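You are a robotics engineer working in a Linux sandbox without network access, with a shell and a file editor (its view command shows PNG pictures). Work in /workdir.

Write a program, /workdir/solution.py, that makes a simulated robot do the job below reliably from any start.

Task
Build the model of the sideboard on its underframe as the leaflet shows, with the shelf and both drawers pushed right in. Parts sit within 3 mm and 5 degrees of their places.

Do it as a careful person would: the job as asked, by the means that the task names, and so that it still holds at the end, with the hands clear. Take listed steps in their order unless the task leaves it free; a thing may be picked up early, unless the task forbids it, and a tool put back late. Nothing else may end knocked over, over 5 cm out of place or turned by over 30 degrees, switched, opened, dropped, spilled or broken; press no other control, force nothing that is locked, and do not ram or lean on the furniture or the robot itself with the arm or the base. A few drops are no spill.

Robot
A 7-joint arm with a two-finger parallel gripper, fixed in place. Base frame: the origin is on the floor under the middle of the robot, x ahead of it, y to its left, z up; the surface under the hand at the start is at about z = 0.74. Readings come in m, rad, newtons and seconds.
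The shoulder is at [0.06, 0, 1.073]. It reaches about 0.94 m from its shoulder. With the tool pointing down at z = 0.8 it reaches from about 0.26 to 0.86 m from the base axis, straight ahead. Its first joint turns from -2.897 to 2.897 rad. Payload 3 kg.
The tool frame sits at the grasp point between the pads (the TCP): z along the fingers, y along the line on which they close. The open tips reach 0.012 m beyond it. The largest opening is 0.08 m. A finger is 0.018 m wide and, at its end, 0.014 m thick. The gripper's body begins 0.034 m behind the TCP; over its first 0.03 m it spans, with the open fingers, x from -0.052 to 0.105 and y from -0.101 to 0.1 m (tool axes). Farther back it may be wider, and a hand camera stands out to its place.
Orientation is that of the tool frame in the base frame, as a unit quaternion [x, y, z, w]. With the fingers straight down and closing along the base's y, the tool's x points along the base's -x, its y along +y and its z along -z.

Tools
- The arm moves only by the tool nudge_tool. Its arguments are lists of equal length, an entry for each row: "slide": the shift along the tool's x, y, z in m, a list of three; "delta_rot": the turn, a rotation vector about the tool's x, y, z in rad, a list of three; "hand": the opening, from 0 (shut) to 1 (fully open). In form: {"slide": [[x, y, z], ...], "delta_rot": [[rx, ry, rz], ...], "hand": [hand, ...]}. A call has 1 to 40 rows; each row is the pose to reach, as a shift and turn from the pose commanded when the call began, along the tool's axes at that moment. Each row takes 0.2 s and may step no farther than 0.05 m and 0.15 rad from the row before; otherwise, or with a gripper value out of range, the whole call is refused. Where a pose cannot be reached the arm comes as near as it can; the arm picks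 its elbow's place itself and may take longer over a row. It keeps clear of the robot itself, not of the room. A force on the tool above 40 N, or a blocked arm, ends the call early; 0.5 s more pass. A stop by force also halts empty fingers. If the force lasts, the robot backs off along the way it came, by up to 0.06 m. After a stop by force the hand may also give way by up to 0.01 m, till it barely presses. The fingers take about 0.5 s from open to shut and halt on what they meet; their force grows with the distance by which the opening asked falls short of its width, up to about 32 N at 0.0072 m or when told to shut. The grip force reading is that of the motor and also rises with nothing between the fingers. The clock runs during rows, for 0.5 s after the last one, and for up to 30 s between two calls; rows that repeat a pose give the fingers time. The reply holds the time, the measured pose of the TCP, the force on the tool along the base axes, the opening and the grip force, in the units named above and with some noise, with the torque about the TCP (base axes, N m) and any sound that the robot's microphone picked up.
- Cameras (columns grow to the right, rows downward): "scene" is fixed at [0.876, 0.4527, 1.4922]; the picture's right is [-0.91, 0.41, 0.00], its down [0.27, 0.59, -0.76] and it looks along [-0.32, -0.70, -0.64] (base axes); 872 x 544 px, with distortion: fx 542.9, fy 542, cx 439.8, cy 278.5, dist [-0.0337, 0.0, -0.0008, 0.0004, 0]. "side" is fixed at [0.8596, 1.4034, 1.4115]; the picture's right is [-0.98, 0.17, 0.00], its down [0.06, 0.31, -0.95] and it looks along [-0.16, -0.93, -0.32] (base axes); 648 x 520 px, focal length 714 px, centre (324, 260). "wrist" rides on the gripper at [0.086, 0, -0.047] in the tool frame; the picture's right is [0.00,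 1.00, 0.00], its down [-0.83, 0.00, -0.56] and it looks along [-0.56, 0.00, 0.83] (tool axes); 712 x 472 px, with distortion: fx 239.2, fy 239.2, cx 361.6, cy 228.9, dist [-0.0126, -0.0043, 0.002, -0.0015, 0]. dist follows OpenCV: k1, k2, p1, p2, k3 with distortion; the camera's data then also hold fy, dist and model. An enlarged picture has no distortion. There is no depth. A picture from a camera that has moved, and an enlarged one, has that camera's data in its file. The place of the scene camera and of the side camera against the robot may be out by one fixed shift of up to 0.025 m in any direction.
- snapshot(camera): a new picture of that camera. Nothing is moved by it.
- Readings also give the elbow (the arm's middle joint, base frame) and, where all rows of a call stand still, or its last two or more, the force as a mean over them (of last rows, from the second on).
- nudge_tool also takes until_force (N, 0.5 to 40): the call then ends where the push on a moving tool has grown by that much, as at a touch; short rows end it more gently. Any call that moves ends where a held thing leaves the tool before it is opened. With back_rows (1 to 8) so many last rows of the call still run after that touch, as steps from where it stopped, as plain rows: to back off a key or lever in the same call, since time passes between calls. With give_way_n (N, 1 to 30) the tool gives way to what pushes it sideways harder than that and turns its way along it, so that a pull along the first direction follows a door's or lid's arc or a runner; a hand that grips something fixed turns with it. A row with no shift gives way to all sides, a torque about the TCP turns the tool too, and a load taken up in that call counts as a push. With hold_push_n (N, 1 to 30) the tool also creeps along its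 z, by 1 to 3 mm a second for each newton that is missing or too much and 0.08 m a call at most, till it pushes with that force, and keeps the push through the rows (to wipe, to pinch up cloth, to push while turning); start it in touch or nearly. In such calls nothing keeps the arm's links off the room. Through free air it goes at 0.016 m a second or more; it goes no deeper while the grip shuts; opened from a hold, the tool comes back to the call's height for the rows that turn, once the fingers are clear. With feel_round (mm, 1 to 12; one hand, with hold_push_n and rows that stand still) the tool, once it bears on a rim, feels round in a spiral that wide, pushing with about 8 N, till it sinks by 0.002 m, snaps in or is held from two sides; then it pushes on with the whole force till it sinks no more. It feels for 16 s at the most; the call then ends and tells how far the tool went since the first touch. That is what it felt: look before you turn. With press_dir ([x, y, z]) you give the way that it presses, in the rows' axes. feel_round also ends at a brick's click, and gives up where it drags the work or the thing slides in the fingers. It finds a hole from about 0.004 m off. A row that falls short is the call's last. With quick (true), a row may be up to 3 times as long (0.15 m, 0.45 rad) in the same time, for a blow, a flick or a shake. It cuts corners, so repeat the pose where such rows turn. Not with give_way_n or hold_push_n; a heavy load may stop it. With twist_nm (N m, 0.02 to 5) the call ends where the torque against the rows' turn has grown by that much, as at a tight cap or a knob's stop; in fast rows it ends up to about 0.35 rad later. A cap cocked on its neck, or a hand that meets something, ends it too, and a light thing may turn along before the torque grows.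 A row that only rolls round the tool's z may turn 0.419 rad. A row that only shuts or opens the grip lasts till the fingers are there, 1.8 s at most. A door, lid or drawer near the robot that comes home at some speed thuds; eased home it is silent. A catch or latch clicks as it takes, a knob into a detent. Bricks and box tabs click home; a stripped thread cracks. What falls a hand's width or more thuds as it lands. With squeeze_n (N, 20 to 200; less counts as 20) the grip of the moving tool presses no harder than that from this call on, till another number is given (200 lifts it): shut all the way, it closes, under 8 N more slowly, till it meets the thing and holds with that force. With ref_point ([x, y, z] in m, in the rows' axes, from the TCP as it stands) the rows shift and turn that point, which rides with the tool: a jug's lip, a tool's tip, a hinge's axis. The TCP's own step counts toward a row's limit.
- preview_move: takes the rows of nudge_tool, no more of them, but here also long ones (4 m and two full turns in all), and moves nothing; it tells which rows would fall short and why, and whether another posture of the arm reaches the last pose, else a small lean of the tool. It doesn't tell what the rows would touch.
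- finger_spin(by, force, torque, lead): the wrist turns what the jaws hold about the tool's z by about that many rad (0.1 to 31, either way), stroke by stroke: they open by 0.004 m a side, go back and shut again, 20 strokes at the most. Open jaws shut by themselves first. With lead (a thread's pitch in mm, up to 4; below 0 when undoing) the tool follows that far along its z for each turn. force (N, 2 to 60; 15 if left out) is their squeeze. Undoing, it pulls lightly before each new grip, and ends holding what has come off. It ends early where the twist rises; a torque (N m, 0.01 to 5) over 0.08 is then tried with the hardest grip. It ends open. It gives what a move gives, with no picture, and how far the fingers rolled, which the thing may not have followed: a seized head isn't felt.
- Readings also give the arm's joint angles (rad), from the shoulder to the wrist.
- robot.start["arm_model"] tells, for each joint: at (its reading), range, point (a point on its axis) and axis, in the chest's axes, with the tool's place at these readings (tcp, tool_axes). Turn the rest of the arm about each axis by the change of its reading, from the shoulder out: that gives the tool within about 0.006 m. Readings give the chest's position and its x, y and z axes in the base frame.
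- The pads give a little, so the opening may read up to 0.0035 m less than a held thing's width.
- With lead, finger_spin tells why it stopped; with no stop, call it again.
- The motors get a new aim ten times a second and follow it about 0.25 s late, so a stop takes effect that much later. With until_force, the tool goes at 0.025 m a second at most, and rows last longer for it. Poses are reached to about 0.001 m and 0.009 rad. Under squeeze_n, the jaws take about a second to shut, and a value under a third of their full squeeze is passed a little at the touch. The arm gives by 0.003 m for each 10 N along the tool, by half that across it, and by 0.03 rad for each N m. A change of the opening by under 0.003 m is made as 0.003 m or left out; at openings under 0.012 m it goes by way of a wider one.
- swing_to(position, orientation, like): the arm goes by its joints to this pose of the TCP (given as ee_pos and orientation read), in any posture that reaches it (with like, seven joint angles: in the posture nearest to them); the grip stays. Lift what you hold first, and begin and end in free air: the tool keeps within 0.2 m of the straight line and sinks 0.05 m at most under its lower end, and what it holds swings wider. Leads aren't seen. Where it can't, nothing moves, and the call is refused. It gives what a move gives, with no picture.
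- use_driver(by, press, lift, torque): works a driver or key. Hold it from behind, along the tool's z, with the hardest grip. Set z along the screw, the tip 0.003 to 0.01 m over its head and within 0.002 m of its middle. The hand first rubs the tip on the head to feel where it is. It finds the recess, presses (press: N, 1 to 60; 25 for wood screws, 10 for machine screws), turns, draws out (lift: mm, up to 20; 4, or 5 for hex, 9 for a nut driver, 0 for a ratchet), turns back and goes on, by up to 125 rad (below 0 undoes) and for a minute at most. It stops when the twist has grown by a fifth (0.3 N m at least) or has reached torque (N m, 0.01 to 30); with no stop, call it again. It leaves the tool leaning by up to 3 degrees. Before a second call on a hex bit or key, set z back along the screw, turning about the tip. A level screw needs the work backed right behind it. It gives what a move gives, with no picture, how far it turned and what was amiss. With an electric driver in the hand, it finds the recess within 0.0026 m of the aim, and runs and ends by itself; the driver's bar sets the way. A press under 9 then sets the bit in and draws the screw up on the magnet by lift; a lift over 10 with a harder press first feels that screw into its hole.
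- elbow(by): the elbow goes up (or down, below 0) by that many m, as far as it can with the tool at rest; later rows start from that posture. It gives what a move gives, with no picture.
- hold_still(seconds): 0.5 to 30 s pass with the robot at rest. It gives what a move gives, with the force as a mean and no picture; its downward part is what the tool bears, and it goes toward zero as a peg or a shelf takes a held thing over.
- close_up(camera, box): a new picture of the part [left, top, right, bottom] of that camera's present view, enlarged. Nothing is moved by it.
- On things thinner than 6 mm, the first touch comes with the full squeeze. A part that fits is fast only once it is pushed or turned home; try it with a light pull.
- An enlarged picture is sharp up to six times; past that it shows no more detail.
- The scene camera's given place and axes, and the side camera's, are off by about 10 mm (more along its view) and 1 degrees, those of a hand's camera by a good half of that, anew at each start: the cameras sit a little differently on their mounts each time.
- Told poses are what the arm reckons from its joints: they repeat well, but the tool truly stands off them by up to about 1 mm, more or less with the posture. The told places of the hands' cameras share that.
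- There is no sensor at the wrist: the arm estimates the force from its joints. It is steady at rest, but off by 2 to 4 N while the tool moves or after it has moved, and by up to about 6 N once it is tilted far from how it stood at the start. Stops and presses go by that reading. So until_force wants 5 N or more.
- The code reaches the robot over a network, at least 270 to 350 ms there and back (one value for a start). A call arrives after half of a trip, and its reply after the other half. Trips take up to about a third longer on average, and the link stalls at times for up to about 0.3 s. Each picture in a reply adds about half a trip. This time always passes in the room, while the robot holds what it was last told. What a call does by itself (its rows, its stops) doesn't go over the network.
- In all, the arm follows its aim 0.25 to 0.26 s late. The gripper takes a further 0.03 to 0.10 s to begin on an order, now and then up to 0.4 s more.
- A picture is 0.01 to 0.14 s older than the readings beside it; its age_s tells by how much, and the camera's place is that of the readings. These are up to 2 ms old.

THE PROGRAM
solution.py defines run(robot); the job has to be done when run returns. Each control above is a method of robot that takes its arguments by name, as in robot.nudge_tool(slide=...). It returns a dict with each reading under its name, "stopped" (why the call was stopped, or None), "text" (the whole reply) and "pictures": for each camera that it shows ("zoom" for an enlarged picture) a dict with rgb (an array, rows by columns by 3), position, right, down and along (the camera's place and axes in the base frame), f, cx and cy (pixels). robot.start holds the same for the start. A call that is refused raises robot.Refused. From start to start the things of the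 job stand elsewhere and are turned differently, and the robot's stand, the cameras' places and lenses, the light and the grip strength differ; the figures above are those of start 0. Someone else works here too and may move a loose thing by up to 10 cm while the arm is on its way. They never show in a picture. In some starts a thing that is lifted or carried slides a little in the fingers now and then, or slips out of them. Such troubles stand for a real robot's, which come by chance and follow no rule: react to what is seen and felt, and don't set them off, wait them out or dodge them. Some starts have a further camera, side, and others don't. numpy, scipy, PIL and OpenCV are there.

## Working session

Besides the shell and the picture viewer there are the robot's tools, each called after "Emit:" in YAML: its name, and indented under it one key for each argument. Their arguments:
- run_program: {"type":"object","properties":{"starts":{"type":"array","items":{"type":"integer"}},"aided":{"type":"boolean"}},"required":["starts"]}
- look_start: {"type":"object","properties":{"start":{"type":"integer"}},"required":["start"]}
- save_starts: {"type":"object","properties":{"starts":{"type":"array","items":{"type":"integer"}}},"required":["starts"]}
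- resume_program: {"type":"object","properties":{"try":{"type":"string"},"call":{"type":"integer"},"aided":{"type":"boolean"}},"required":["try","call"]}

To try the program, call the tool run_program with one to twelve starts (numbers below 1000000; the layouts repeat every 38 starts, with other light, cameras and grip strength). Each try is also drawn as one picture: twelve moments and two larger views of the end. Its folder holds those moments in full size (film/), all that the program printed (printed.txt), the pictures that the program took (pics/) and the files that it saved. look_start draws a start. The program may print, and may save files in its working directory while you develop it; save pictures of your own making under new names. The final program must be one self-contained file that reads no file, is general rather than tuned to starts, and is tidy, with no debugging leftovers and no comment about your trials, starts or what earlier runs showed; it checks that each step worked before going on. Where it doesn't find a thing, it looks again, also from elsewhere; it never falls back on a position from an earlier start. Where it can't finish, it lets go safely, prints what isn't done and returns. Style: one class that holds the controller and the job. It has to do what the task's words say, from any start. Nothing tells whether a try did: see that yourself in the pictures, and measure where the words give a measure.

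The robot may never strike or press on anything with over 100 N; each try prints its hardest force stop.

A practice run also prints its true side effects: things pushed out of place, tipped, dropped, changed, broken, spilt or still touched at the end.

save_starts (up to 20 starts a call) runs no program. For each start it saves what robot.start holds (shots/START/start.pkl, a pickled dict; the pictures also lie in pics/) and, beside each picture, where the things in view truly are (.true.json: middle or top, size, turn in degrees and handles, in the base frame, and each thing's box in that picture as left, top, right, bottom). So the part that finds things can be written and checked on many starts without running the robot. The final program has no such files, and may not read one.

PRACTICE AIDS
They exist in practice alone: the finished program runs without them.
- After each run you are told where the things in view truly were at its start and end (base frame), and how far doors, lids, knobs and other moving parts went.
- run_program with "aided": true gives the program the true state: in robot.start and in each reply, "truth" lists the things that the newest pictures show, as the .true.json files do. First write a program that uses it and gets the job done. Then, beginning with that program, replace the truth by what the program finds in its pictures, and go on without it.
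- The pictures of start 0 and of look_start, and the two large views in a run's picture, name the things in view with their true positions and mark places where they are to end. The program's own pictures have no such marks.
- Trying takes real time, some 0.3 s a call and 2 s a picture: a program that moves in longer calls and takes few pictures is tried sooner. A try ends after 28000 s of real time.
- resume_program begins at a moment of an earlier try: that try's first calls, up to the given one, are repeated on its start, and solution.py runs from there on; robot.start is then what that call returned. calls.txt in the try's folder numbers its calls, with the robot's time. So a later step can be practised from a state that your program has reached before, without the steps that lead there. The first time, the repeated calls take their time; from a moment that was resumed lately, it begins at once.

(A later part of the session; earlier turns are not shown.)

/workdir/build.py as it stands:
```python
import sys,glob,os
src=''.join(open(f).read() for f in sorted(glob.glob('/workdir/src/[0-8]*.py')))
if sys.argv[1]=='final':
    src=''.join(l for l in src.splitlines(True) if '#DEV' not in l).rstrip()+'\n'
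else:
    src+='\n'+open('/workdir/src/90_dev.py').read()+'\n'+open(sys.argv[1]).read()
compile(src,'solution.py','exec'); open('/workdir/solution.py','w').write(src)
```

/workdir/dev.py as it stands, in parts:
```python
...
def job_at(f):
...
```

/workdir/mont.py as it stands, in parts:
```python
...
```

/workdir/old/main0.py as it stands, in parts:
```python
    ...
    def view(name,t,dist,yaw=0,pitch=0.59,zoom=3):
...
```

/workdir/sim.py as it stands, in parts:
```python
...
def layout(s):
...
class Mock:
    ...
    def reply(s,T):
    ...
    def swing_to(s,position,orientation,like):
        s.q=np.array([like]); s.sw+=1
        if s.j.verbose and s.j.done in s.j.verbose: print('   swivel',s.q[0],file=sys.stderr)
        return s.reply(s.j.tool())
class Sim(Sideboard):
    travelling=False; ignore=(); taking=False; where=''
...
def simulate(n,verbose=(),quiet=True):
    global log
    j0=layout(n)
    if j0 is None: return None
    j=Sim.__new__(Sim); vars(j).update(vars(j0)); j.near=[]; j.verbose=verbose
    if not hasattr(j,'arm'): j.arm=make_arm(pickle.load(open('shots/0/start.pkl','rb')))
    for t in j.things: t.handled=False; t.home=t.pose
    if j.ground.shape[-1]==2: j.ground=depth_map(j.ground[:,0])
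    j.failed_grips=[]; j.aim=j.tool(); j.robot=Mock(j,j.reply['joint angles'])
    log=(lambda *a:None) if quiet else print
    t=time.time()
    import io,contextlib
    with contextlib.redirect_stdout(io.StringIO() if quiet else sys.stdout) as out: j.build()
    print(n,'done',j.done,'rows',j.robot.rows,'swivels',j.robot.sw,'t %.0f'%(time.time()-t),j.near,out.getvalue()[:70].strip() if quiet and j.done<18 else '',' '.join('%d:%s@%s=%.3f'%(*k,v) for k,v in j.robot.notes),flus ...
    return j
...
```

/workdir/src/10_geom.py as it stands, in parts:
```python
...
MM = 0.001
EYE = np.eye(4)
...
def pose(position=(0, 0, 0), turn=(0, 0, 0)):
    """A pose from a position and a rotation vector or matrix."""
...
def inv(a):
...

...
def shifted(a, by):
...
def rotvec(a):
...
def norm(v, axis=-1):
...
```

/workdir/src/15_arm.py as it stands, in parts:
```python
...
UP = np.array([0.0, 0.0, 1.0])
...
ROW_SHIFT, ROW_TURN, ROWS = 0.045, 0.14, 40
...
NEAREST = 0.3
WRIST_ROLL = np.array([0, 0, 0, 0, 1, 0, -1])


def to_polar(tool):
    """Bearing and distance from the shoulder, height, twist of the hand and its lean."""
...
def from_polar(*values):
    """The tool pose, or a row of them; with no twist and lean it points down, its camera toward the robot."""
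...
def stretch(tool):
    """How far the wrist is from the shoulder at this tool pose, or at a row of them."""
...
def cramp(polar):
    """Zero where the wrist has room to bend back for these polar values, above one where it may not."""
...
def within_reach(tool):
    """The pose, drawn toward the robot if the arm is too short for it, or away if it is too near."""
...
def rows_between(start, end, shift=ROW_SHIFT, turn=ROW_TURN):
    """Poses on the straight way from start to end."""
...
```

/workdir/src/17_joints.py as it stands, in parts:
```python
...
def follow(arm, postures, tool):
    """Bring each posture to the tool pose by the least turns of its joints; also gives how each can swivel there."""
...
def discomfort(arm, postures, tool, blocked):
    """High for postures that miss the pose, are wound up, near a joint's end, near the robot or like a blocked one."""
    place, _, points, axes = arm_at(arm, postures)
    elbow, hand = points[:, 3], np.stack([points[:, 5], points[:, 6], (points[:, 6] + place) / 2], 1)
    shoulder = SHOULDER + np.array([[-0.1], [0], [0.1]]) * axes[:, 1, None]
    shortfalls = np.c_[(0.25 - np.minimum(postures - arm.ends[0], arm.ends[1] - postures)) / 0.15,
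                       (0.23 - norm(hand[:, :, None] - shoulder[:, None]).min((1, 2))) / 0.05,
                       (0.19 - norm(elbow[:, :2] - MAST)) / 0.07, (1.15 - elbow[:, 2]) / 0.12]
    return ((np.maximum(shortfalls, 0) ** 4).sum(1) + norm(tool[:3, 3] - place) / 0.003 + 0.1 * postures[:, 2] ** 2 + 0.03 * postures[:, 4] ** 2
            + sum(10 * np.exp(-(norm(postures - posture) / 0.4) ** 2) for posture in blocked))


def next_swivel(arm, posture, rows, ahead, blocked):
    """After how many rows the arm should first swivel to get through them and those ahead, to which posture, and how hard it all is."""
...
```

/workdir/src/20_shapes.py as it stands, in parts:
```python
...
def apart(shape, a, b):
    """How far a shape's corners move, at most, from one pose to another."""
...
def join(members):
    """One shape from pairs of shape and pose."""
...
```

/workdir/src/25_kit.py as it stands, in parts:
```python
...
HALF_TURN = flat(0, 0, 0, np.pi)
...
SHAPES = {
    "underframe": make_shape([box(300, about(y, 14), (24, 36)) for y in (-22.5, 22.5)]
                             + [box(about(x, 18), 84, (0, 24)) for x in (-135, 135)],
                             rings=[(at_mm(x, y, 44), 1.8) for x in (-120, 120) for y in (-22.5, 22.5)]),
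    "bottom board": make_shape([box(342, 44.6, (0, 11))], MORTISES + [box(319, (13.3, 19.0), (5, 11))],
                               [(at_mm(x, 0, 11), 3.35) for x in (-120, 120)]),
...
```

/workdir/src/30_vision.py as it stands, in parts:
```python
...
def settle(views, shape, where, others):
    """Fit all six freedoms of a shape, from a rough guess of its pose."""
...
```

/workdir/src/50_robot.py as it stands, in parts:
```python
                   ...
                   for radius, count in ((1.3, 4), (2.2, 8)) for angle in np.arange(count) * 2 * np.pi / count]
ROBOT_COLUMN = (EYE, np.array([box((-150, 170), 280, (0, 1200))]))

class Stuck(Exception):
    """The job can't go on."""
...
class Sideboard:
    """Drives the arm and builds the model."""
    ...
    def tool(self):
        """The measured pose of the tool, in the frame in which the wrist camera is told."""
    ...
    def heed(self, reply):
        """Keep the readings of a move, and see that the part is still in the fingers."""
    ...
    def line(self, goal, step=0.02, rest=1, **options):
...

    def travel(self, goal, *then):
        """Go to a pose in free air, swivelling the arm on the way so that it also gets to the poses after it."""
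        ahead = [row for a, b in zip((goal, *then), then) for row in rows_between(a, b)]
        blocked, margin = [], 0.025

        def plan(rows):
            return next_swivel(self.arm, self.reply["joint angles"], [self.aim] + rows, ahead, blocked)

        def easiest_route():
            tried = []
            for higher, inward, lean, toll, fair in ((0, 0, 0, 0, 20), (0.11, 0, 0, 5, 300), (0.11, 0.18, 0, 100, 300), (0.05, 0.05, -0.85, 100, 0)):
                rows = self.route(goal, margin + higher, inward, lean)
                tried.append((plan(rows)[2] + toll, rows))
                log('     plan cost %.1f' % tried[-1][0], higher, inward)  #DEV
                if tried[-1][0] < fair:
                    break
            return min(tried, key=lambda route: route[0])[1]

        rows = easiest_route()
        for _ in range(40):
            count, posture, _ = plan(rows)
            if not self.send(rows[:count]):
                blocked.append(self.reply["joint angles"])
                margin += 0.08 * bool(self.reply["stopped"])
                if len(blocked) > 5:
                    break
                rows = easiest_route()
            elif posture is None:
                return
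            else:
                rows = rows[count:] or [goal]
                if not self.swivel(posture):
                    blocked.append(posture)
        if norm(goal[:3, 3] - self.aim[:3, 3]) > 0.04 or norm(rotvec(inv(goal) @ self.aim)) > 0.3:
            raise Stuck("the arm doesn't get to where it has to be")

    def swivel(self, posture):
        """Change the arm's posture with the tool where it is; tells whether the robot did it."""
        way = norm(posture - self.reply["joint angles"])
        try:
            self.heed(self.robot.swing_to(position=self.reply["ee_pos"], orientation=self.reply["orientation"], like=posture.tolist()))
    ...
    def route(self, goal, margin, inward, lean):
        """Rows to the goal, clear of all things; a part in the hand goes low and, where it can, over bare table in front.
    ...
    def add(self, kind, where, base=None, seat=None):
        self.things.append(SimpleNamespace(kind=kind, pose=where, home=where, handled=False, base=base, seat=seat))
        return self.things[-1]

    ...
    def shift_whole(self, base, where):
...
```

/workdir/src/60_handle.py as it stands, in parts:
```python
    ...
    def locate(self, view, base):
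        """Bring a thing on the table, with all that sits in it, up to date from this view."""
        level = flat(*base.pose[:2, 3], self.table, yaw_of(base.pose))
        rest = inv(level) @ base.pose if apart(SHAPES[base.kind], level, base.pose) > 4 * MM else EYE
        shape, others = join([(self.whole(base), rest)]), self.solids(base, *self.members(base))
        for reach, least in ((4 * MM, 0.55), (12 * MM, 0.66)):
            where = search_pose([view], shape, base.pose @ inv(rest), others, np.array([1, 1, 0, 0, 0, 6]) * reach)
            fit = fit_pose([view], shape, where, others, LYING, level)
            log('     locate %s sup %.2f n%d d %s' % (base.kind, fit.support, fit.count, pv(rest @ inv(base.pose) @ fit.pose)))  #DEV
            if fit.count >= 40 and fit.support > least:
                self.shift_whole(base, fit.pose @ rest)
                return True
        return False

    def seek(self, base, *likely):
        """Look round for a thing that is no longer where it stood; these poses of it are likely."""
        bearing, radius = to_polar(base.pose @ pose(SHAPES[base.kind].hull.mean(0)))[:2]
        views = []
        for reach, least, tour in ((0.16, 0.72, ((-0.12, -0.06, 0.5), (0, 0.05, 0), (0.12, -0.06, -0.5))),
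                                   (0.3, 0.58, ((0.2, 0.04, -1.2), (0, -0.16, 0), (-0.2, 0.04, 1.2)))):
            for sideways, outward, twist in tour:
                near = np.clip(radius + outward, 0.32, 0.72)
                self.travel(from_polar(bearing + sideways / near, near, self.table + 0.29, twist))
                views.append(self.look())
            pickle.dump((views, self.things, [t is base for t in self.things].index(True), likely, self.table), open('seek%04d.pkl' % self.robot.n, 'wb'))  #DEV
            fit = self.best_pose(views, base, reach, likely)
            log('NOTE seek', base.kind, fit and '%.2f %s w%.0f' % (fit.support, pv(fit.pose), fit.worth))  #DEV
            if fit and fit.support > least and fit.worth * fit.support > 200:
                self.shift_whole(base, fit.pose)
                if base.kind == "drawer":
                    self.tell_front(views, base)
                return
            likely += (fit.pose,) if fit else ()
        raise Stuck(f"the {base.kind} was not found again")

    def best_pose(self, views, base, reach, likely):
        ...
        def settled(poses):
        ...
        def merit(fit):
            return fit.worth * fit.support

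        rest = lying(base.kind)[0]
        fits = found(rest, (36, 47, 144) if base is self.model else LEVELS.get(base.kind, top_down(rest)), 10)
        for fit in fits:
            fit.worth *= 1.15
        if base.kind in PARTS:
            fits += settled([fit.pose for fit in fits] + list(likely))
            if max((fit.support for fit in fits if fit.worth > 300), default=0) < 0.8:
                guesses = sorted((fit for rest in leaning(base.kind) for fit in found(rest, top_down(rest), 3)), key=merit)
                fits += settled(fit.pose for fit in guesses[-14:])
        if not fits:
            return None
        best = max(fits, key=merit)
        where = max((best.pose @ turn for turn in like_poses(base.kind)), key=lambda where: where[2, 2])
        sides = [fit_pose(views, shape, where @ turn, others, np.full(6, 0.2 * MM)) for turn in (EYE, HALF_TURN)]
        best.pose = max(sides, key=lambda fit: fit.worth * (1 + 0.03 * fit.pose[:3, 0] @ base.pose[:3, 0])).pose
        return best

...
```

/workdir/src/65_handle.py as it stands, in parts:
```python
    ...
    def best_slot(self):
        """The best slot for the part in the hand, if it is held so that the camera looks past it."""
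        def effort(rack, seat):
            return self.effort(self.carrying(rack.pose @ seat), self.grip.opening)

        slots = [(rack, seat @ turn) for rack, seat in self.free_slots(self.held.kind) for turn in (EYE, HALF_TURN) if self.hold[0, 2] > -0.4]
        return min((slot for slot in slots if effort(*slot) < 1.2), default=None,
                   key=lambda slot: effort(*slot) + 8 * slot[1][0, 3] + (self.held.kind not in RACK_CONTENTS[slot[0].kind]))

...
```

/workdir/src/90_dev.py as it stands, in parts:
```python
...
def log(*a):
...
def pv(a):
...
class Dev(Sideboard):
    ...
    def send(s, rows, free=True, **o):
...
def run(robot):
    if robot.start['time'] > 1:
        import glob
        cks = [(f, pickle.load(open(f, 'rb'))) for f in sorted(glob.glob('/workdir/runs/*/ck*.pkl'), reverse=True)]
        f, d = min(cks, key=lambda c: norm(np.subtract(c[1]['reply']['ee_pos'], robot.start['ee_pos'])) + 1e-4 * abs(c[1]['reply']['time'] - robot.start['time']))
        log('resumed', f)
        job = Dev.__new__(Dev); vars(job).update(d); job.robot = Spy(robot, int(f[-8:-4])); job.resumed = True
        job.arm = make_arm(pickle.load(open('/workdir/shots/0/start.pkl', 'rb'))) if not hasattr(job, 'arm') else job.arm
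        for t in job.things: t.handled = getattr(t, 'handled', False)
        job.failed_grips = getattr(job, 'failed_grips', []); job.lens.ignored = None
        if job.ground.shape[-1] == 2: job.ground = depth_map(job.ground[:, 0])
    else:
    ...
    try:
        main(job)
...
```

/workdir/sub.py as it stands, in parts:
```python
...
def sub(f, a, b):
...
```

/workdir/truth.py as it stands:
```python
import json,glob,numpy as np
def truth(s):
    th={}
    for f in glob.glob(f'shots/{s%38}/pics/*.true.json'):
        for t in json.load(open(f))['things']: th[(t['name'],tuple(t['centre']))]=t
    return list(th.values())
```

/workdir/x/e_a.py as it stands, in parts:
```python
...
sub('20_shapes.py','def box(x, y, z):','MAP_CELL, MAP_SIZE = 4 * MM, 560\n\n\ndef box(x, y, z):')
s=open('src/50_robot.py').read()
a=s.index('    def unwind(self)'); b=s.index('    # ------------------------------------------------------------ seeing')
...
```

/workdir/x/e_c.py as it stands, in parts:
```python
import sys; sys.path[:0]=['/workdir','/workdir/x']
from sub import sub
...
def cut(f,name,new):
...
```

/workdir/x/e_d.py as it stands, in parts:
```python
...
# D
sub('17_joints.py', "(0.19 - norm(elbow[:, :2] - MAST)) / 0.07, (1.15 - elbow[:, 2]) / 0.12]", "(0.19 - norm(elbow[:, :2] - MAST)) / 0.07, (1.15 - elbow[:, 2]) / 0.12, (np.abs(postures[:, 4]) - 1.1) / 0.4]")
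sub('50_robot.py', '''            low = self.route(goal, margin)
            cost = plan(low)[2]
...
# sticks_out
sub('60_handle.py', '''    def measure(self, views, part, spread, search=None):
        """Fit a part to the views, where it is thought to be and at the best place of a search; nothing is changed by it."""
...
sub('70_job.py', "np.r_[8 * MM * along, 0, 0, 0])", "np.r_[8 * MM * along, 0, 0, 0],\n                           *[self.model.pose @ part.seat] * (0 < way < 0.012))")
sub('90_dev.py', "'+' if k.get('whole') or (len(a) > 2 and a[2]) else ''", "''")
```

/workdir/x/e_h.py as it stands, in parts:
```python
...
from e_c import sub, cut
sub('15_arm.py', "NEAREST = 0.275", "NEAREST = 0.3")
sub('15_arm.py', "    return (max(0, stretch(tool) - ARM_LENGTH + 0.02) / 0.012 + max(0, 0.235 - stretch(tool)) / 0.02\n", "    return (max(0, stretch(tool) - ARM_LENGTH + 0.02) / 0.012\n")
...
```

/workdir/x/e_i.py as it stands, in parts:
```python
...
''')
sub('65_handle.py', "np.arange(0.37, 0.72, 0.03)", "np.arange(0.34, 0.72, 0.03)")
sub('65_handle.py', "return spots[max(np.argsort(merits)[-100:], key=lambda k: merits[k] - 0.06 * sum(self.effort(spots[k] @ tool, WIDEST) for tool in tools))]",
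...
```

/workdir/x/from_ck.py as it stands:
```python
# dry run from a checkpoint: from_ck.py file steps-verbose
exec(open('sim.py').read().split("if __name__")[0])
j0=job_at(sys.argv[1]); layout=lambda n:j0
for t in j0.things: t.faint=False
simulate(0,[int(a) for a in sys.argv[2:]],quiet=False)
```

View /tmp/m.png

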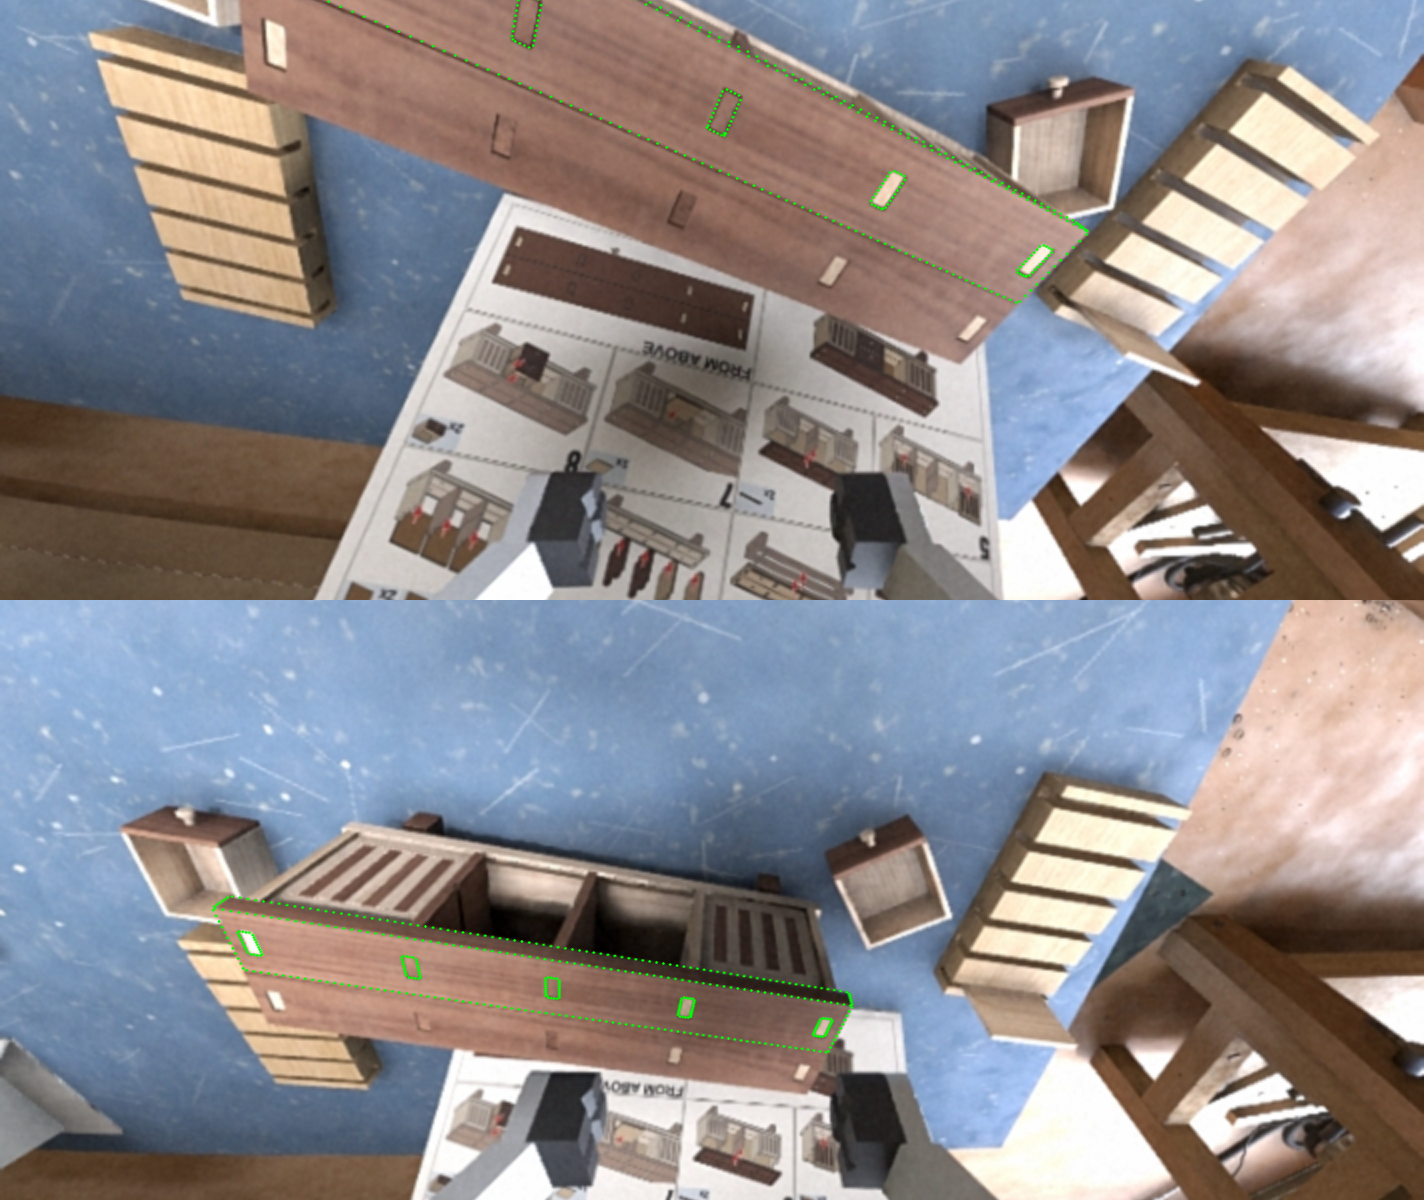

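```bash
cd /workdir; cat > /tmp/e.py <<'EOF'
import sys
sys.path[:0]=['/workdir','/workdir/x']
from e_c import sub, cut
cut('src/50_robot.py','travel','''    def travel(self, goal, *then):
        """Go to a pose in free air so that the arm also gets to the poses after it; a wound-up arm starts anew."""
        ahead = [row for a, b in zip((goal, *then), then) for row in rows_between(a, b)]
        for _ in range(3):
            if self.steer(goal, ahead):
                return
            self.unwind()
        raise Stuck("the arm doesn't get to where it has to be")

    def steer(self, goal, ahead):
        """Go to a pose, swivelling the arm on the way so that it also gets through the rows ahead; tells whether it is there."""
        blocked, margin, misses, idle = [], 0.025, 0, 0

        def plan(rows):
            return next_swivel(self.arm, self.reply["joint angles"], [self.aim] + rows, ahead, blocked)

        def easiest_route():
            tried = []
            for higher, inward, lean, toll in ((0, 0, 0, 0), (0.11, 0, 0, 5), (0.11, 0.18, 0, 30), (0.05, 0.05, -0.85, 30)):
                rows = self.route(goal, margin + higher, inward, lean)
                tried.append((plan(rows)[2] + toll, rows))
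                log('     plan cost %.1f' % tried[-1][0], higher, inward)  #DEV
                if min(cost for cost, _ in tried) < (35 if higher else 20):
                    break
            return min(tried, key=lambda route: route[0])[1]

        rows = easiest_route()
        while rows and misses < 3:
            count, posture, cost = plan(rows)
            if idle > 5 or cost > 15 and count > 4:
                count, posture = 4, None
            if not self.send(rows[:count]):
                blocked.append(self.reply["joint angles"])
                margin, misses = margin + 0.08 * bool(self.reply["stopped"]), misses + 1
                rows = easiest_route()
            elif posture is None:
                rows, idle = rows[count:], 0
            else:
                rows, idle = rows[count:] or [goal], 1 + idle * (count == 0 or count == len(rows) == 1)
                self.swing(self.tool(), posture)
                miss = norm(posture - self.reply["joint angles"])
                blocked += [posture] * bool(miss > 0.35)
                idle += 2 * (miss > 0.15)
        return norm(goal[:3, 3] - self.aim[:3, 3]) < 0.04 and norm(rotvec(inv(goal) @ self.aim)) < 0.3

    def unwind(self):
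        """Lift the hand high over the table and bring the arm to its plain posture."""
        log('NOTE unwind')  #DEV
        self.line(within_reach(shifted(self.aim, UP * max(0, self.table + 0.33 - self.aim[2, 3]))), ROW_SHIFT)
        bearing, _, height = to_polar(self.aim)[:3]
        if height > self.table + 0.22:
            self.swing(from_polar(bearing, 0.45, self.table + 0.38), np.r_[bearing, PLAIN_POSTURE])
''')
cut('src/50_robot.py','swivel','''    def swing(self, tool, posture):
        """Have the robot take the posture nearest to this one that gives this tool pose, if it can."""
        with suppress(self.robot.Refused):
            self.heed(self.robot.swing_to(position=(tool[:3, 3] - self.offset).tolist(), like=posture.tolist(),
                                          orientation=Rotation.from_matrix(tool[:3, :3]).as_quat().tolist()))
            self.aim, self.aim_doubt = self.tool(), 1.0
        log('     swivel', posture, np.array(self.reply['joint angles']), pv(inv(tool) @ self.tool()), self.reply['stopped'] or '')  #DEV
''')
sub('15_arm.py','WRIST_ROLL = np.array([0, 0, 0, 0, 1, 0, -1])\n','WRIST_ROLL = np.array([0, 0, 0, 0, 1, 0, -1])\nPLAIN_POSTURE = (-0.33, 0, 2.3, 0, 1.18, 0)\n')
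sub('17_joints.py','''    return ((np.maximum(shortfalls, 0) ** 4).sum(1) + norm''','''    return ((np.maximum(shortfalls, 0) ** 4).sum(1) + 30 * (shortfalls[:, :7] > 1.55).any(1) + norm''')
sub('17_joints.py','''norm(tool[:3, 3] - place) / 0.003 + 0.1 * postures[:, 2] ** 2 + 0.03 * postures[:, 4] ** 2
            + sum(''','''norm(tool[:3, 3] - place) / 0.003
            + 0.1 * postures[:, 2] ** 2 + 0.03 * postures[:, 4] ** 2 + sum(''')
# faint things
sub('50_robot.py','handled=False, base=base','handled=False, faint=False, base=base')
sub('60_handle.py','''        """Bring a thing on the table, with all that sits in it, up to date from this view."""''','''        """Bring a thing on the table, with all that sits in it, up to date from this view; tells whether it is made out."""''')
sub('60_handle.py','((4 * MM, 0.55), (12 * MM, 0.66))','((4 * MM, 0.4 if base.faint else 0.55), (12 * MM, 0.66))')
sub('60_handle.py','''                self.shift_whole(base, fit.pose @ rest)
''','''                self.shift_whole(base, fit.pose @ rest)
                base.faint = False
''')
sub('60_handle.py','''        """Look round for a thing that is no longer where it stood; these poses of it are likely."""''','''        """Look round for a thing that isn't made out where it stood; these poses of it are likely.

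        If it proves to be there after all, it only shows faintly from where it was looked at.
        """''')
sub('60_handle.py','''                self.shift_whole(base, fit.pose)
                if base.kind == "drawer":''','''                base.faint = apart(SHAPES[base.kind], base.pose, fit.pose) < 2.5 * MM
                self.shift_whole(base, fit.pose)
                if base.kind == "drawer":''')
sub('60_handle.py','''            fits += settled([fit.pose for fit in fits] + list(likely))
''','''            fits += settled(fit.pose for fit in fits) + [settle(views, shape, where, others) for where in likely]
''')
# slots for every grip
sub('65_handle.py','''        """The best slot for the part in the hand, if it is held so that the camera looks past it."""''','''        """The best slot for the part in the hand, if the hand gets to any."""''')
sub('65_handle.py',' for turn in (EYE, HALF_TURN) if self.hold[0, 2] > -0.4]',' for turn in (EYE, HALF_TURN)]')
sub('90_dev.py',"t.handled = getattr(t, 'handled', False)","t.handled = getattr(t, 'handled', False); t.faint = getattr(t, 'faint', False)")
EOF
python3 /tmp/e.py; sed -i 's/for t in j.things: t.handled=False; t.home=t.pose/for t in j.things: t.handled=False; t.faint=False; t.home=t.pose/' sim.py
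python3 - <<'EOF'
t=open('/workdir/sim.py').read()
t=t.replace("        return s.reply(s.j.tool())\nclass Sim","        T=pose(np.add(position,s.j.offset),Rotation.from_quat(orientation).as_matrix()); s.q=follow(s.j.arm,s.q,T)[0]\n        return s.reply(T)\nclass Sim")
open('/workdir/sim.py','w').write(t)
EOF
python3 x/from_ck.py runs/032_start38/ck0677.pkl 16 2>&1 | grep  "plan cost\|swivel \[.*|\|T>\|MOUNT\|done" | cut -c1-170 | head -70
```

```text
16 T>take 16 polar [-0.28  0.65  0.84  0.7  -0.23  0.27] q [-0.99  1.21  1.18  1.44 -1.18  1.6  -0.11]
16 T>set_down 14 polar [ 0.01  0.56  0.81  1.17 -0.32  0.14] q [-0.79  0.85  0.96  1.96 -1.11  1.18 -0.39]
16 T>take 8 polar [ 0.02  0.53  0.87  0.41 -0.27 -0.14] q [ 0.3   0.27 -0.25  2.37 -0.51  0.43  0.08]
16 T>take 10 polar [ 0.04  0.49  0.85 -0.43 -0.2  -0.44] q [ 0.98  0.42 -0.94  2.66 -0.4  -0.22  0.97]
16 T>sight 4 polar [ 0.04  0.49  1.   -0.43 -0.2  -0.44] q [ 1.07 -0.37 -1.06  2.58 -1.14  0.54  1.31]
16 T>sight 4 polar [-0.11  0.43  1.06 -0.27 -0.13 -0.46] q [ 0.83 -0.79 -0.9   2.69 -1.14  0.83  1.09]
16 T>sight 4 polar [-0.32  0.37  1.06 -0.07 -0.04 -0.48] q [ 0.52 -1.13 -0.86  2.88 -1.17  0.96  0.87]
16 T>sight 4 polar [-0.62  0.34  1.02 -0.07 -0.04 -0.48] q [ 0.18 -1.24 -0.96  3.   -1.32  0.99  0.92]
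16 T>sight 2 polar [-0.65  0.34  1.01 -0.07 -0.04 -0.48] q [ 0.15 -1.23 -0.99  3.01 -1.35  0.98  0.93]
16 T>sight 4 polar [-0.65  0.34  0.82 -0.07 -0.04 -0.48] q [ 0.61 -0.87 -1.8   2.91 -2.27  0.7   1.52]
16 T>sight 1 polar [-0.65  0.34  0.82 -0.07 -0.04 -0.48] q [ 0.61 -0.87 -1.8   2.91 -2.27  0.7   1.52]
16 T>push_home 6 polar [-0.66  0.37  0.81 -0.07 -0.04 -0.57] q [ 0.73 -0.93 -1.89  2.83 -2.43  0.73  1.62]
16 T>view_model 12 polar [-0.67  0.47  0.93 -0.05 -0.    0.  ] q [ 0.91 -0.72 -1.57  2.4  -0.92  0.98  0.69]
MOUNT drawer effort 16.16 polar [-0.2   0.59  0.78 -0.95 -0.4  -0.29]
     plan cost 3.1 0 0
     plan cost 2.1 0 0
     swivel [-0.82  1.    0.82  1.46 -0.88  1.37 -0.2 ] [-0.82  1.    0.82  1.46 -0.88  1.37 -0.2 ] [0.00 0.00 0.00 | 0.0 0.0 0.0] 
MOUNT drawer effort 0.08 polar [ 0.04  0.49  0.78 -0.43 -0.2  -0.44]
     plan cost 4.4 0 0
     swivel [-0.56  0.59  0.68  2.   -0.82  1.02 -0.54] [-0.56  0.59  0.68  2.   -0.82  1.02 -0.54] [0.00 0.00 0.00 | -0.0 0.0 0.0] 
     swivel [-0.22  0.49  0.31  2.02 -0.59  0.91 -0.67] [-0.22  0.49  0.31  2.02 -0.59  0.91 -0.67] [0.00 0.00 0.00 | 0.0 0.0 0.0] 
     swivel [ 0.15  0.47 -0.07  2.04 -0.38  0.84 -0.81] [ 0.15  0.47 -0.07  2.04 -0.38  0.84 -0.81] [0.00 0.00 0.00 | 0.0 0.0 0.0] 
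     swivel [ 0.57  0.29 -0.51  2.38 -0.34  0.4  -0.04] [ 0.57  0.29 -0.51  2.38 -0.34  0.4  -0.04] [0.00 0.00 0.00 | 0.0 0.0 -0.0] 
     plan cost 343.3 0 0
     plan cost 90.4 0.11 0
     plan cost 117.7 0.11 0.18
     plan cost 142.9 0.05 0.05
     swivel [ 1.    0.59 -1.05  2.56 -0.94 -0.33  1.52] [ 1.    0.59 -1.05  2.56 -0.94 -0.33  1.52] [0.00 0.00 0.00 | 0.0 0.0 -0.0] 
     swivel [ 0.13 -1.21 -0.98  3.02 -1.34  0.95  0.92] [ 0.13 -1.21 -0.98  3.02 -1.34  0.95  0.92] [0.00 0.00 0.00 | 0.0 -0.0 0.0] 
     plan cost 7.0 0 0
     plan cost 6.9 0 0
MOUNT drawer effort 22.73 polar [-1.01  0.53  0.78 -0.28 -0.04 -0.14]
     plan cost 4.9 0 0
     swivel [ 0.91 -0.38 -1.6   2.45 -0.57  0.77  0.46] [ 0.91 -0.38 -1.6   2.45 -0.57  0.77  0.46] [0.00 0.00 0.00 | 0.0 0.0 0.0] 
     swivel [ 0.86  0.02 -1.53  2.47  0.02  0.67  0.03] [ 0.86  0.02 -1.52  2.47  0.04  0.67  0.02] [0.00 0.00 0.00 | 0.0 0.0 0.0] 
     plan cost 1.4 0 0
     swivel [-0.63  0.71 -0.49  1.75  0.43  1.14 -0.04] [-0.63  0.71 -0.49  1.75  0.43  1.14 -0.04] [0.00 0.00 0.00 | 0.0 0.0 0.0] 
MOUNT drawer effort 0.01 polar [ 0.04  0.49  0.78 -0.43 -0.16 -0.35]
     plan cost 2.2 0 0
     swivel [ 0.58  0.35 -0.57  2.25  0.33  0.71  0.16] [ 0.58  0.35 -0.57  2.25  0.33  0.71  0.16] [0.00 0.00 0.00 | 0.0 0.0 0.0] 
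     plan cost 24.5 0 0
     plan cost 37.4 0.11 0
     swivel [ 0.7   0.38 -0.47  2.59  0.61 -0.12  0.06] [ 0.7   0.38 -0.47  2.59  0.61 -0.12  0.06] [0.00 0.00 0.00 | 0.0 0.0 -0.0] 
     swivel [ 0.86  0.44 -0.55  2.49  1.2  -0.04 -0.43] [ 0.86  0.44 -0.55  2.49  1.2  -0.04 -0.43] [0.00 0.00 0.00 | 0.0 0.0 -0.0] 
     swivel [ 1.1   0.55 -0.78  2.45  1.44  0.09 -0.59] [ 1.1   0.55 -0.78  2.45  1.44  0.09 -0.59] [0.00 0.00 0.00 | 0.0 0.0 0.0] 
     swivel [ 1.34  0.68 -1.38  2.85  1.96  0.43 -1.15] [ 1.34  0.68 -1.38  2.85  1.96  0.43 -1.15] [0.00 0.00 0.00 | 0.0 -0.0 0.0] 
     plan cost 4.0 0 0
     plan cost 3.4 0 0
     plan cost 2.3 0 0
     plan cost 2.7 0 0
     plan cost 3.5 0 0
0 done 18 rows 451 swivels 15 t 27 ['drawer', 'drawer']  16:lim q4@T>sight=0.000 16:bar@T>sight=0.130 16:bar@slide_in=0.165 17:room@T>set_down=0.008 17:bar@T>sight=0.154 
```

```bash
cd /workdir; cat > x/why2.py <<'EOF'
exec(open('sim.py').read().split("if __name__")[0])
j0=job_at(sys.argv[1]); layout=lambda n:j0
for t in j0.things: t.faint=False
_steer=Sideboard.steer
def steer(s,goal,ahead):
    if s.held and s.where=='T>sight':
        pickle.dump((vars(s).copy()|{'robot':None},goal,ahead),open('/tmp/case.pkl','wb'))
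        rows=s.route(goal,0.025,0,0)
        print('q',s.reply['joint angles'])
        for r in rows+ahead: print(to_polar(r),'stretch %.3f cramp %.2f'%(stretch(r),cramp(to_polar(r))),(inv(s.model.pose)@r)[:3,3]*1e3)
        sys.exit()
    return _steer(s,goal,ahead)
Sideboard.steer=steer
simulate(0,[],quiet=True)
EOF
sed -i 's/simulate(0,\[\],quiet=True)/log=lambda *a:None; simulate(0,[],quiet=False)/' x/why2.py; python3 x/why2.py runs/032_start38/ck0677.pkl | tail -32
```

```text
NOTE near effort 0.06 [-18.00 38.00 33.00 | 3093.9 -0.0 545.5] [-0.28  0.65  0.77  0.7  -0.23  0.27]
     plan cost 3.1 0 0
NOTE down lies [ 0.01  0.56  0.77  1.17 -0.32  0.14] effort 0.04 then 0.08 [-283.43 -97.28 -0.63 | 3.4 0.1 329.4]
     plan cost 2.1 0 0
     swivel [-0.82  1.    0.82  1.46 -0.88  1.37 -0.2 ] [-0.82  1.    0.82  1.46 -0.88  1.37 -0.2 ] [0.00 0.00 0.00 | 0.0 0.0 0.0] 
MOUNT drawer effort 0.08 polar [ 0.04  0.49  0.78 -0.43 -0.2  -0.44]
     plan cost 4.4 0 0
     swivel [-0.56  0.59  0.68  2.   -0.82  1.02 -0.54] [-0.56  0.59  0.68  2.   -0.82  1.02 -0.54] [0.00 0.00 0.00 | -0.0 0.0 0.0] 
     swivel [-0.22  0.49  0.31  2.02 -0.59  0.91 -0.67] [-0.22  0.49  0.31  2.02 -0.59  0.91 -0.67] [0.00 0.00 0.00 | 0.0 0.0 0.0] 
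     swivel [ 0.15  0.47 -0.07  2.04 -0.38  0.84 -0.81] [ 0.15  0.47 -0.07  2.04 -0.38  0.84 -0.81] [0.00 0.00 0.00 | 0.0 0.0 0.0] 
     swivel [ 0.57  0.29 -0.51  2.38 -0.34  0.4  -0.04] [ 0.57  0.29 -0.51  2.38 -0.34  0.4  -0.04] [0.00 0.00 0.00 | 0.0 0.0 -0.0] 
q [np.float64(0.9206323387433636), np.float64(0.49157627292196227), np.float64(-0.8700963407889539), np.float64(2.6407820881146065), np.float64(-0.3992978625978316), np.float64(-0.2786251034777749), np.float64(0.9928582428345174)]
[ 0.04  0.49  0.83 -0.43 -0.2  -0.44] stretch 0.334 cramp 0.00 [-271.41 -132.57   85.25]
[ 0.04  0.49  0.83 -0.43 -0.2  -0.44] stretch 0.334 cramp 0.00 [-271.41 -132.57   85.25]
[ 0.01  0.46  0.82 -0.43 -0.2  -0.44] stretch 0.312 cramp 0.00 [-244.89 -142.78   80.19]
[-0.01  0.44  0.82 -0.43 -0.2  -0.44] stretch 0.288 cramp 0.13 [-219.15 -154.16   80.14]
[-0.04  0.41  0.82 -0.43 -0.2  -0.44] stretch 0.264 cramp 0.45 [-194.25 -166.64   80.08]
[-0.07  0.38  0.82 -0.43 -0.2  -0.44] stretch 0.241 cramp 0.79 [-170.21 -180.19   80.02]
[-0.11  0.37  0.82 -0.41 -0.2  -0.45] stretch 0.224 cramp 1.06 [-145.9  -185.19   80.33]
[-0.19  0.36  0.82 -0.36 -0.17 -0.45] stretch 0.219 cramp 1.19 [-119.01 -172.88   80.59]
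[-0.27  0.36  0.82 -0.31 -0.15 -0.46] stretch 0.215 cramp 1.32 [ -91.51 -162.93   80.74]
[-0.35  0.35  0.82 -0.26 -0.12 -0.46] stretch 0.211 cramp 1.46 [ -63.6  -155.36   80.78]
[-0.43  0.35  0.82 -0.21 -0.1  -0.47] stretch 0.207 cramp 1.60 [ -35.48 -150.16   80.77]
[-0.52  0.35  0.82 -0.16 -0.08 -0.47] stretch 0.203 cramp 1.74 [  -7.36 -147.32   80.73]
[-0.6   0.34  0.82 -0.11 -0.05 -0.48] stretch 0.198 cramp 1.82 [  20.58 -146.82   83.02]
[-0.65  0.34  0.82 -0.07 -0.04 -0.48] stretch 0.196 cramp 1.92 [  39.   -147.75   83.  ]
[-0.65  0.34  0.82 -0.07 -0.04 -0.48] stretch 0.196 cramp 1.92 [  39.   -147.75   83.  ]
[-0.65  0.34  0.82 -0.07 -0.04 -0.48] stretch 0.196 cramp 1.92 [  39.   -147.75   83.  ]
[-0.65  0.34  0.82 -0.07 -0.04 -0.48] stretch 0.196 cramp 1.92 [  39.   -147.75   83.  ]
[-0.66  0.38  0.82 -0.06 -0.03 -0.48] stretch 0.233 cramp 1.27 [  39.  -104.3   83. ]
[-0.66  0.43  0.82 -0.06 -0.03 -0.48] stretch 0.273 cramp 0.69 [ 39.   -60.85  83.  ]
[-0.66  0.4   0.85 -0.06 -0.03 -0.48] stretch 0.240 cramp 0.41 [ 39.   -85.85 108.  ]
```

```bash
cd /workdir; cat > x/grid.py <<'EOF'
exec(open('dev.py').read())
d,goal,ahead=pickle.load(open(sys.argv[1] if len(sys.argv)>1 else '/tmp/case.pkl','rb'))
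s=Sideboard.__new__(Sideboard); vars(s).update(d)
for c in [(0,0,0),(0.02,0,0),(0.04,0,0),(0.06,0,0),(0.08,0,0),(0,0.01,0),(0,0.01,-0.2),(0.03,0.01,-0.2),(0,-0.08,-0.4),(0.03,-0.08,-0.5),(0.05,-0.08,-0.7),(0.11,0.01,-0.85)]:
    t=time.time(); rows=s.route(goal,0.025+c[0],c[1],c[2]); r=next_swivel(s.arm,s.reply['joint angles'],[s.aim]+rows,ahead,[])
    print(c,len(rows),'cost %.1f'%r[2],r[0],r[1],'%.1fs'%(time.time()-t))
EOF
python3 x/grid.py
```

```text
(0, 0, 0) 17 cost 343.3 0 [ 0.83  0.44 -0.69  2.66  0.02 -0.27  0.62] 1.2s
(0.02, 0, 0) 17 cost 193.9 0 [ 1.    0.59 -1.05  2.56 -0.94 -0.33  1.52] 0.9s
(0.04, 0, 0) 17 cost 12.4 2 [ 1.    0.34 -0.82  2.68  0.21 -0.18  0.43] 1.0s
(0.06, 0, 0) 21 cost 54.3 0 [ 0.8   0.43 -0.63  2.66  0.15 -0.27  0.5 ] 1.1s
(0.08, 0, 0) 23 cost 95.6 0 [ 0.8   0.43 -0.63  2.66  0.15 -0.27  0.5 ] 1.2s
(0, 0.01, 0) 21 cost 34.5 0 [ 0.8   0.43 -0.63  2.66  0.15 -0.27  0.5 ] 0.5s
(0, 0.01, -0.2) 20 cost 42.1 0 [ 0.8   0.43 -0.63  2.66  0.15 -0.27  0.5 ] 0.5s
(0.03, 0.01, -0.2) 21 cost 64.8 0 [ 0.83  0.44 -0.69  2.66  0.02 -0.27  0.62] 0.5s
(0, -0.08, -0.4) 23 cost 39.9 0 [ 0.8   0.43 -0.63  2.66  0.15 -0.27  0.5 ] 0.6s
(0.03, -0.08, -0.5) 24 cost 56.0 0 [ 0.8   0.43 -0.63  2.66  0.15 -0.27  0.5 ] 0.6s
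(0.05, -0.08, -0.7) 27 cost 62.9 0 [ 0.83  0.44 -0.69  2.66  0.02 -0.27  0.62] 0.6s
(0.11, 0.01, -0.85) 25 cost 79.9 2 [ 1.34  0.29 -1.17  2.7   0.24 -0.08  0.39] 0.6s
```

```bash
cd /workdir; cat > /tmp/e.py <<'EOF'
import sys
sys.path[:0]=['/workdir','/workdir/x']
from e_c import sub, cut
sub('50_robot.py','''            for higher, inward, lean, toll in ((0, 0, 0, 0), (0.11, 0, 0, 5), (0.11, 0.18, 0, 30), (0.05, 0.05, -0.85, 30)):
''','''            for higher, inward, lean, toll in DETOURS:
''')
sub('50_robot.py','''< (35 if higher else 20):''','''< 20 + toll / 2:''')
sub('50_robot.py','''ROBOT_COLUMN = ''','''# Ways to vary a route: how much higher it goes, how far it first goes inward and with what lean, and its toll.
DETOURS = ((0, 0, 0, 0), (0.04, 0, 0, 3), (0.11, 0, 0, 6), (0, 0.01, 0, 9), (0.11, 0.18, 0, 30), (0.05, 0.05, -0.85, 30))
ROBOT_COLUMN = ''')
t=open('/workdir/sim.py').read()
t=t.replace("    log=(lambda *a:None) if quiet else print\n","""    costs=[]
    def qlog(*a):
        if a[0].startswith('     plan cost'):
            if a[1:]==(0,0): costs.append([j.done,j.where,1e9])
            costs[-1][2]=min(costs[-1][2],float(a[0].split()[-1]))
        if 'unwind' in a[0]: j.near.append('UNWIND')
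    log=qlog if quiet else print
""")
t=t.replace("' '.join('%d:%s@%s=%.3f'%(*k,v) for k,v in j.robot.notes),flush=True)","' '.join('%d:%s@%s=%.3f'%(*k,v) for k,v in j.robot.notes),'COSTS',' '.join('%d%s=%.0f'%tuple(c) for c in costs if c[2]>25),'R %.2f'%to_polar(j.model.pose)[1],flush=True)")
open('/workdir/sim.py','w').write(t)
EOF
python3 /tmp/e.py; cat simall.sh; python3 - <<'EOF'
exec(open('/workdir/sim.py').read().split("class Refused")[0])
print(sorted((round(to_polar(layout(n).model.pose)[1],2),n) for n in range(38)))
EOF
```

```text
export OMP_NUM_THREADS=1 OPENBLAS_NUM_THREADS=1; (python3 sim.py ${1:-33,10,3,0,1,2,4,5,6,8,9} > /tmp/s1.txt 2>&1 & python3 sim.py ${2:-12,29,7,11,13,15,19,21,24,31,35} > /tmp/s2.txt 2>&1; wait); cat /tmp/s1.txt /tmp/s2.txt | sed -e "s/done 18 //; s/'//g; s/=0\./=./g; s/=-0\./=-./g"
[(np.float64(0.45), 33), (np.float64(0.47), 29), (np.float64(0.49), 0), (np.float64(0.49), 1), (np.float64(0.49), 7), (np.float64(0.49), 10), (np.float64(0.5), 28), (np.float64(0.51), 3), (np.float64(0.51), 34), (np.float64(0.51), 36), (np.float64(0.53), 9), (np.float64(0.53), 18), (np.float64(0.53), 23), (np.float64(0.54), 8), (np.float64(0.54), 19), (np.float64(0.54), 26), (np.float64(0.54), 37), (np.float64(0.55), 11), (np.float64(0.55), 16), (np.float64(0.55), 22), (np.float64(0.55), 32), (np.float64(0.56), 5), (np.float64(0.56), 21), (np.float64(0.56), 30), (np.float64(0.57), 12), (np.float64(0.57), 14), (np.float64(0.58), 20), (np.float64(0.59), 2), (np.float64(0.6), 25), (np.float64(0.6), 35), (np.float64(0.61), 6), (np.float64(0.61), 24), (np.float64(0.61), 27), (np.float64(0.62), 4), (np.float64(0.62), 13), (np.float64(0.62), 15), (np.float64(0.62), 17), (np.float64(0.65), 31)]
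```

```bash
cd /workdir; bash simall.sh 33,0,7,28,34 29,1,10,3,36
```

```text
33 rows 2263 swivels 49 t 84 [wide panel, top board, drawer]  14:bar@T>take=.158 14:bar@take=.166 16:lim q4@T>sight=.018 17:lim q4@T>sight=.045 COSTS 14T>take=32 15T>sight=28 16T>sight=28 R 0.45
0 rows 2439 swivels 39 t 76 [upright, upright, drawer, drawer]  13:bar@T>take=.170 15:bar@T>sight=.161 17:lim q4@T>sight=.045 COSTS  R 0.49
7 rows 2149 swivels 34 t 74 [drawer]  15:bar@T>sight=.159 16:lim q4@T>sight=.019 17:room@T>take=.007 17:bar@T>sight=.146 17:bar@slide_in=.160 COSTS 17T>sight=34 R 0.49
28 rows 2222 swivels 33 t 61 [drawer, drawer]  16:reach@T>view_model=-.015 COSTS 16T>sight=27 R 0.50
34 rows 2148 swivels 33 t 57 [drawer, drawer]   COSTS  R 0.51
29 rows 2189 swivels 40 t 72 [drawer, drawer]  7:lim q4@T>sight=.022 8:lim q4@T>sight=.032 17:room@T>take=.006 17:bar@T>sight=.156 17:bar@slide_in=.159 17:bar@T>push_home=.160 17:bar@push_home=.167 17:bar@T>view_model=.169 COSTS 16T>sight=48 16T>view_model=26 17T>sight=36 R 0.47
1 rows 2223 swivels 27 t 63 [drawer, drawer]  15:room@T>level_shelf=.008 15:room@T>sight=.008 15:bar@T>sight=.166 16:bar@T>sight=.155 COSTS 16T>sight=30 R 0.49
10 rows 2190 swivels 32 t 76 [drawer, drawer]  13:bar@T>take=.159 13:bar@take=.169 16:lim q5@T>sight=.031 COSTS 13T>take=33 16T>sight=52 R 0.49
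3 rows 2220 swivels 48 t 72 [drawer, drawer]  15:room@T>level_shelf=.004 COSTS 16T>sight=25 R 0.51
36 rows 2139 swivels 28 t 65 [drawer]  16:bar@T>sight=.164 16:lim q7@T>push_home=.039 COSTS 16T>sight=40 R 0.51
```

```bash
cd /workdir && python3 build.py x/full.py && wc -l solution.py && cat x/full.py && cat src/80_run.py && ls runs | tail -5
```

```text
2002 solution.py
def main(s):
    s.build()
    s.ext(s.model.pose[:3,3]+[0,0,0.08],0.22)


def run(robot):
    Sideboard(robot).build()
032_start42
033_start27
034_start27
035_start27
036_start27
```

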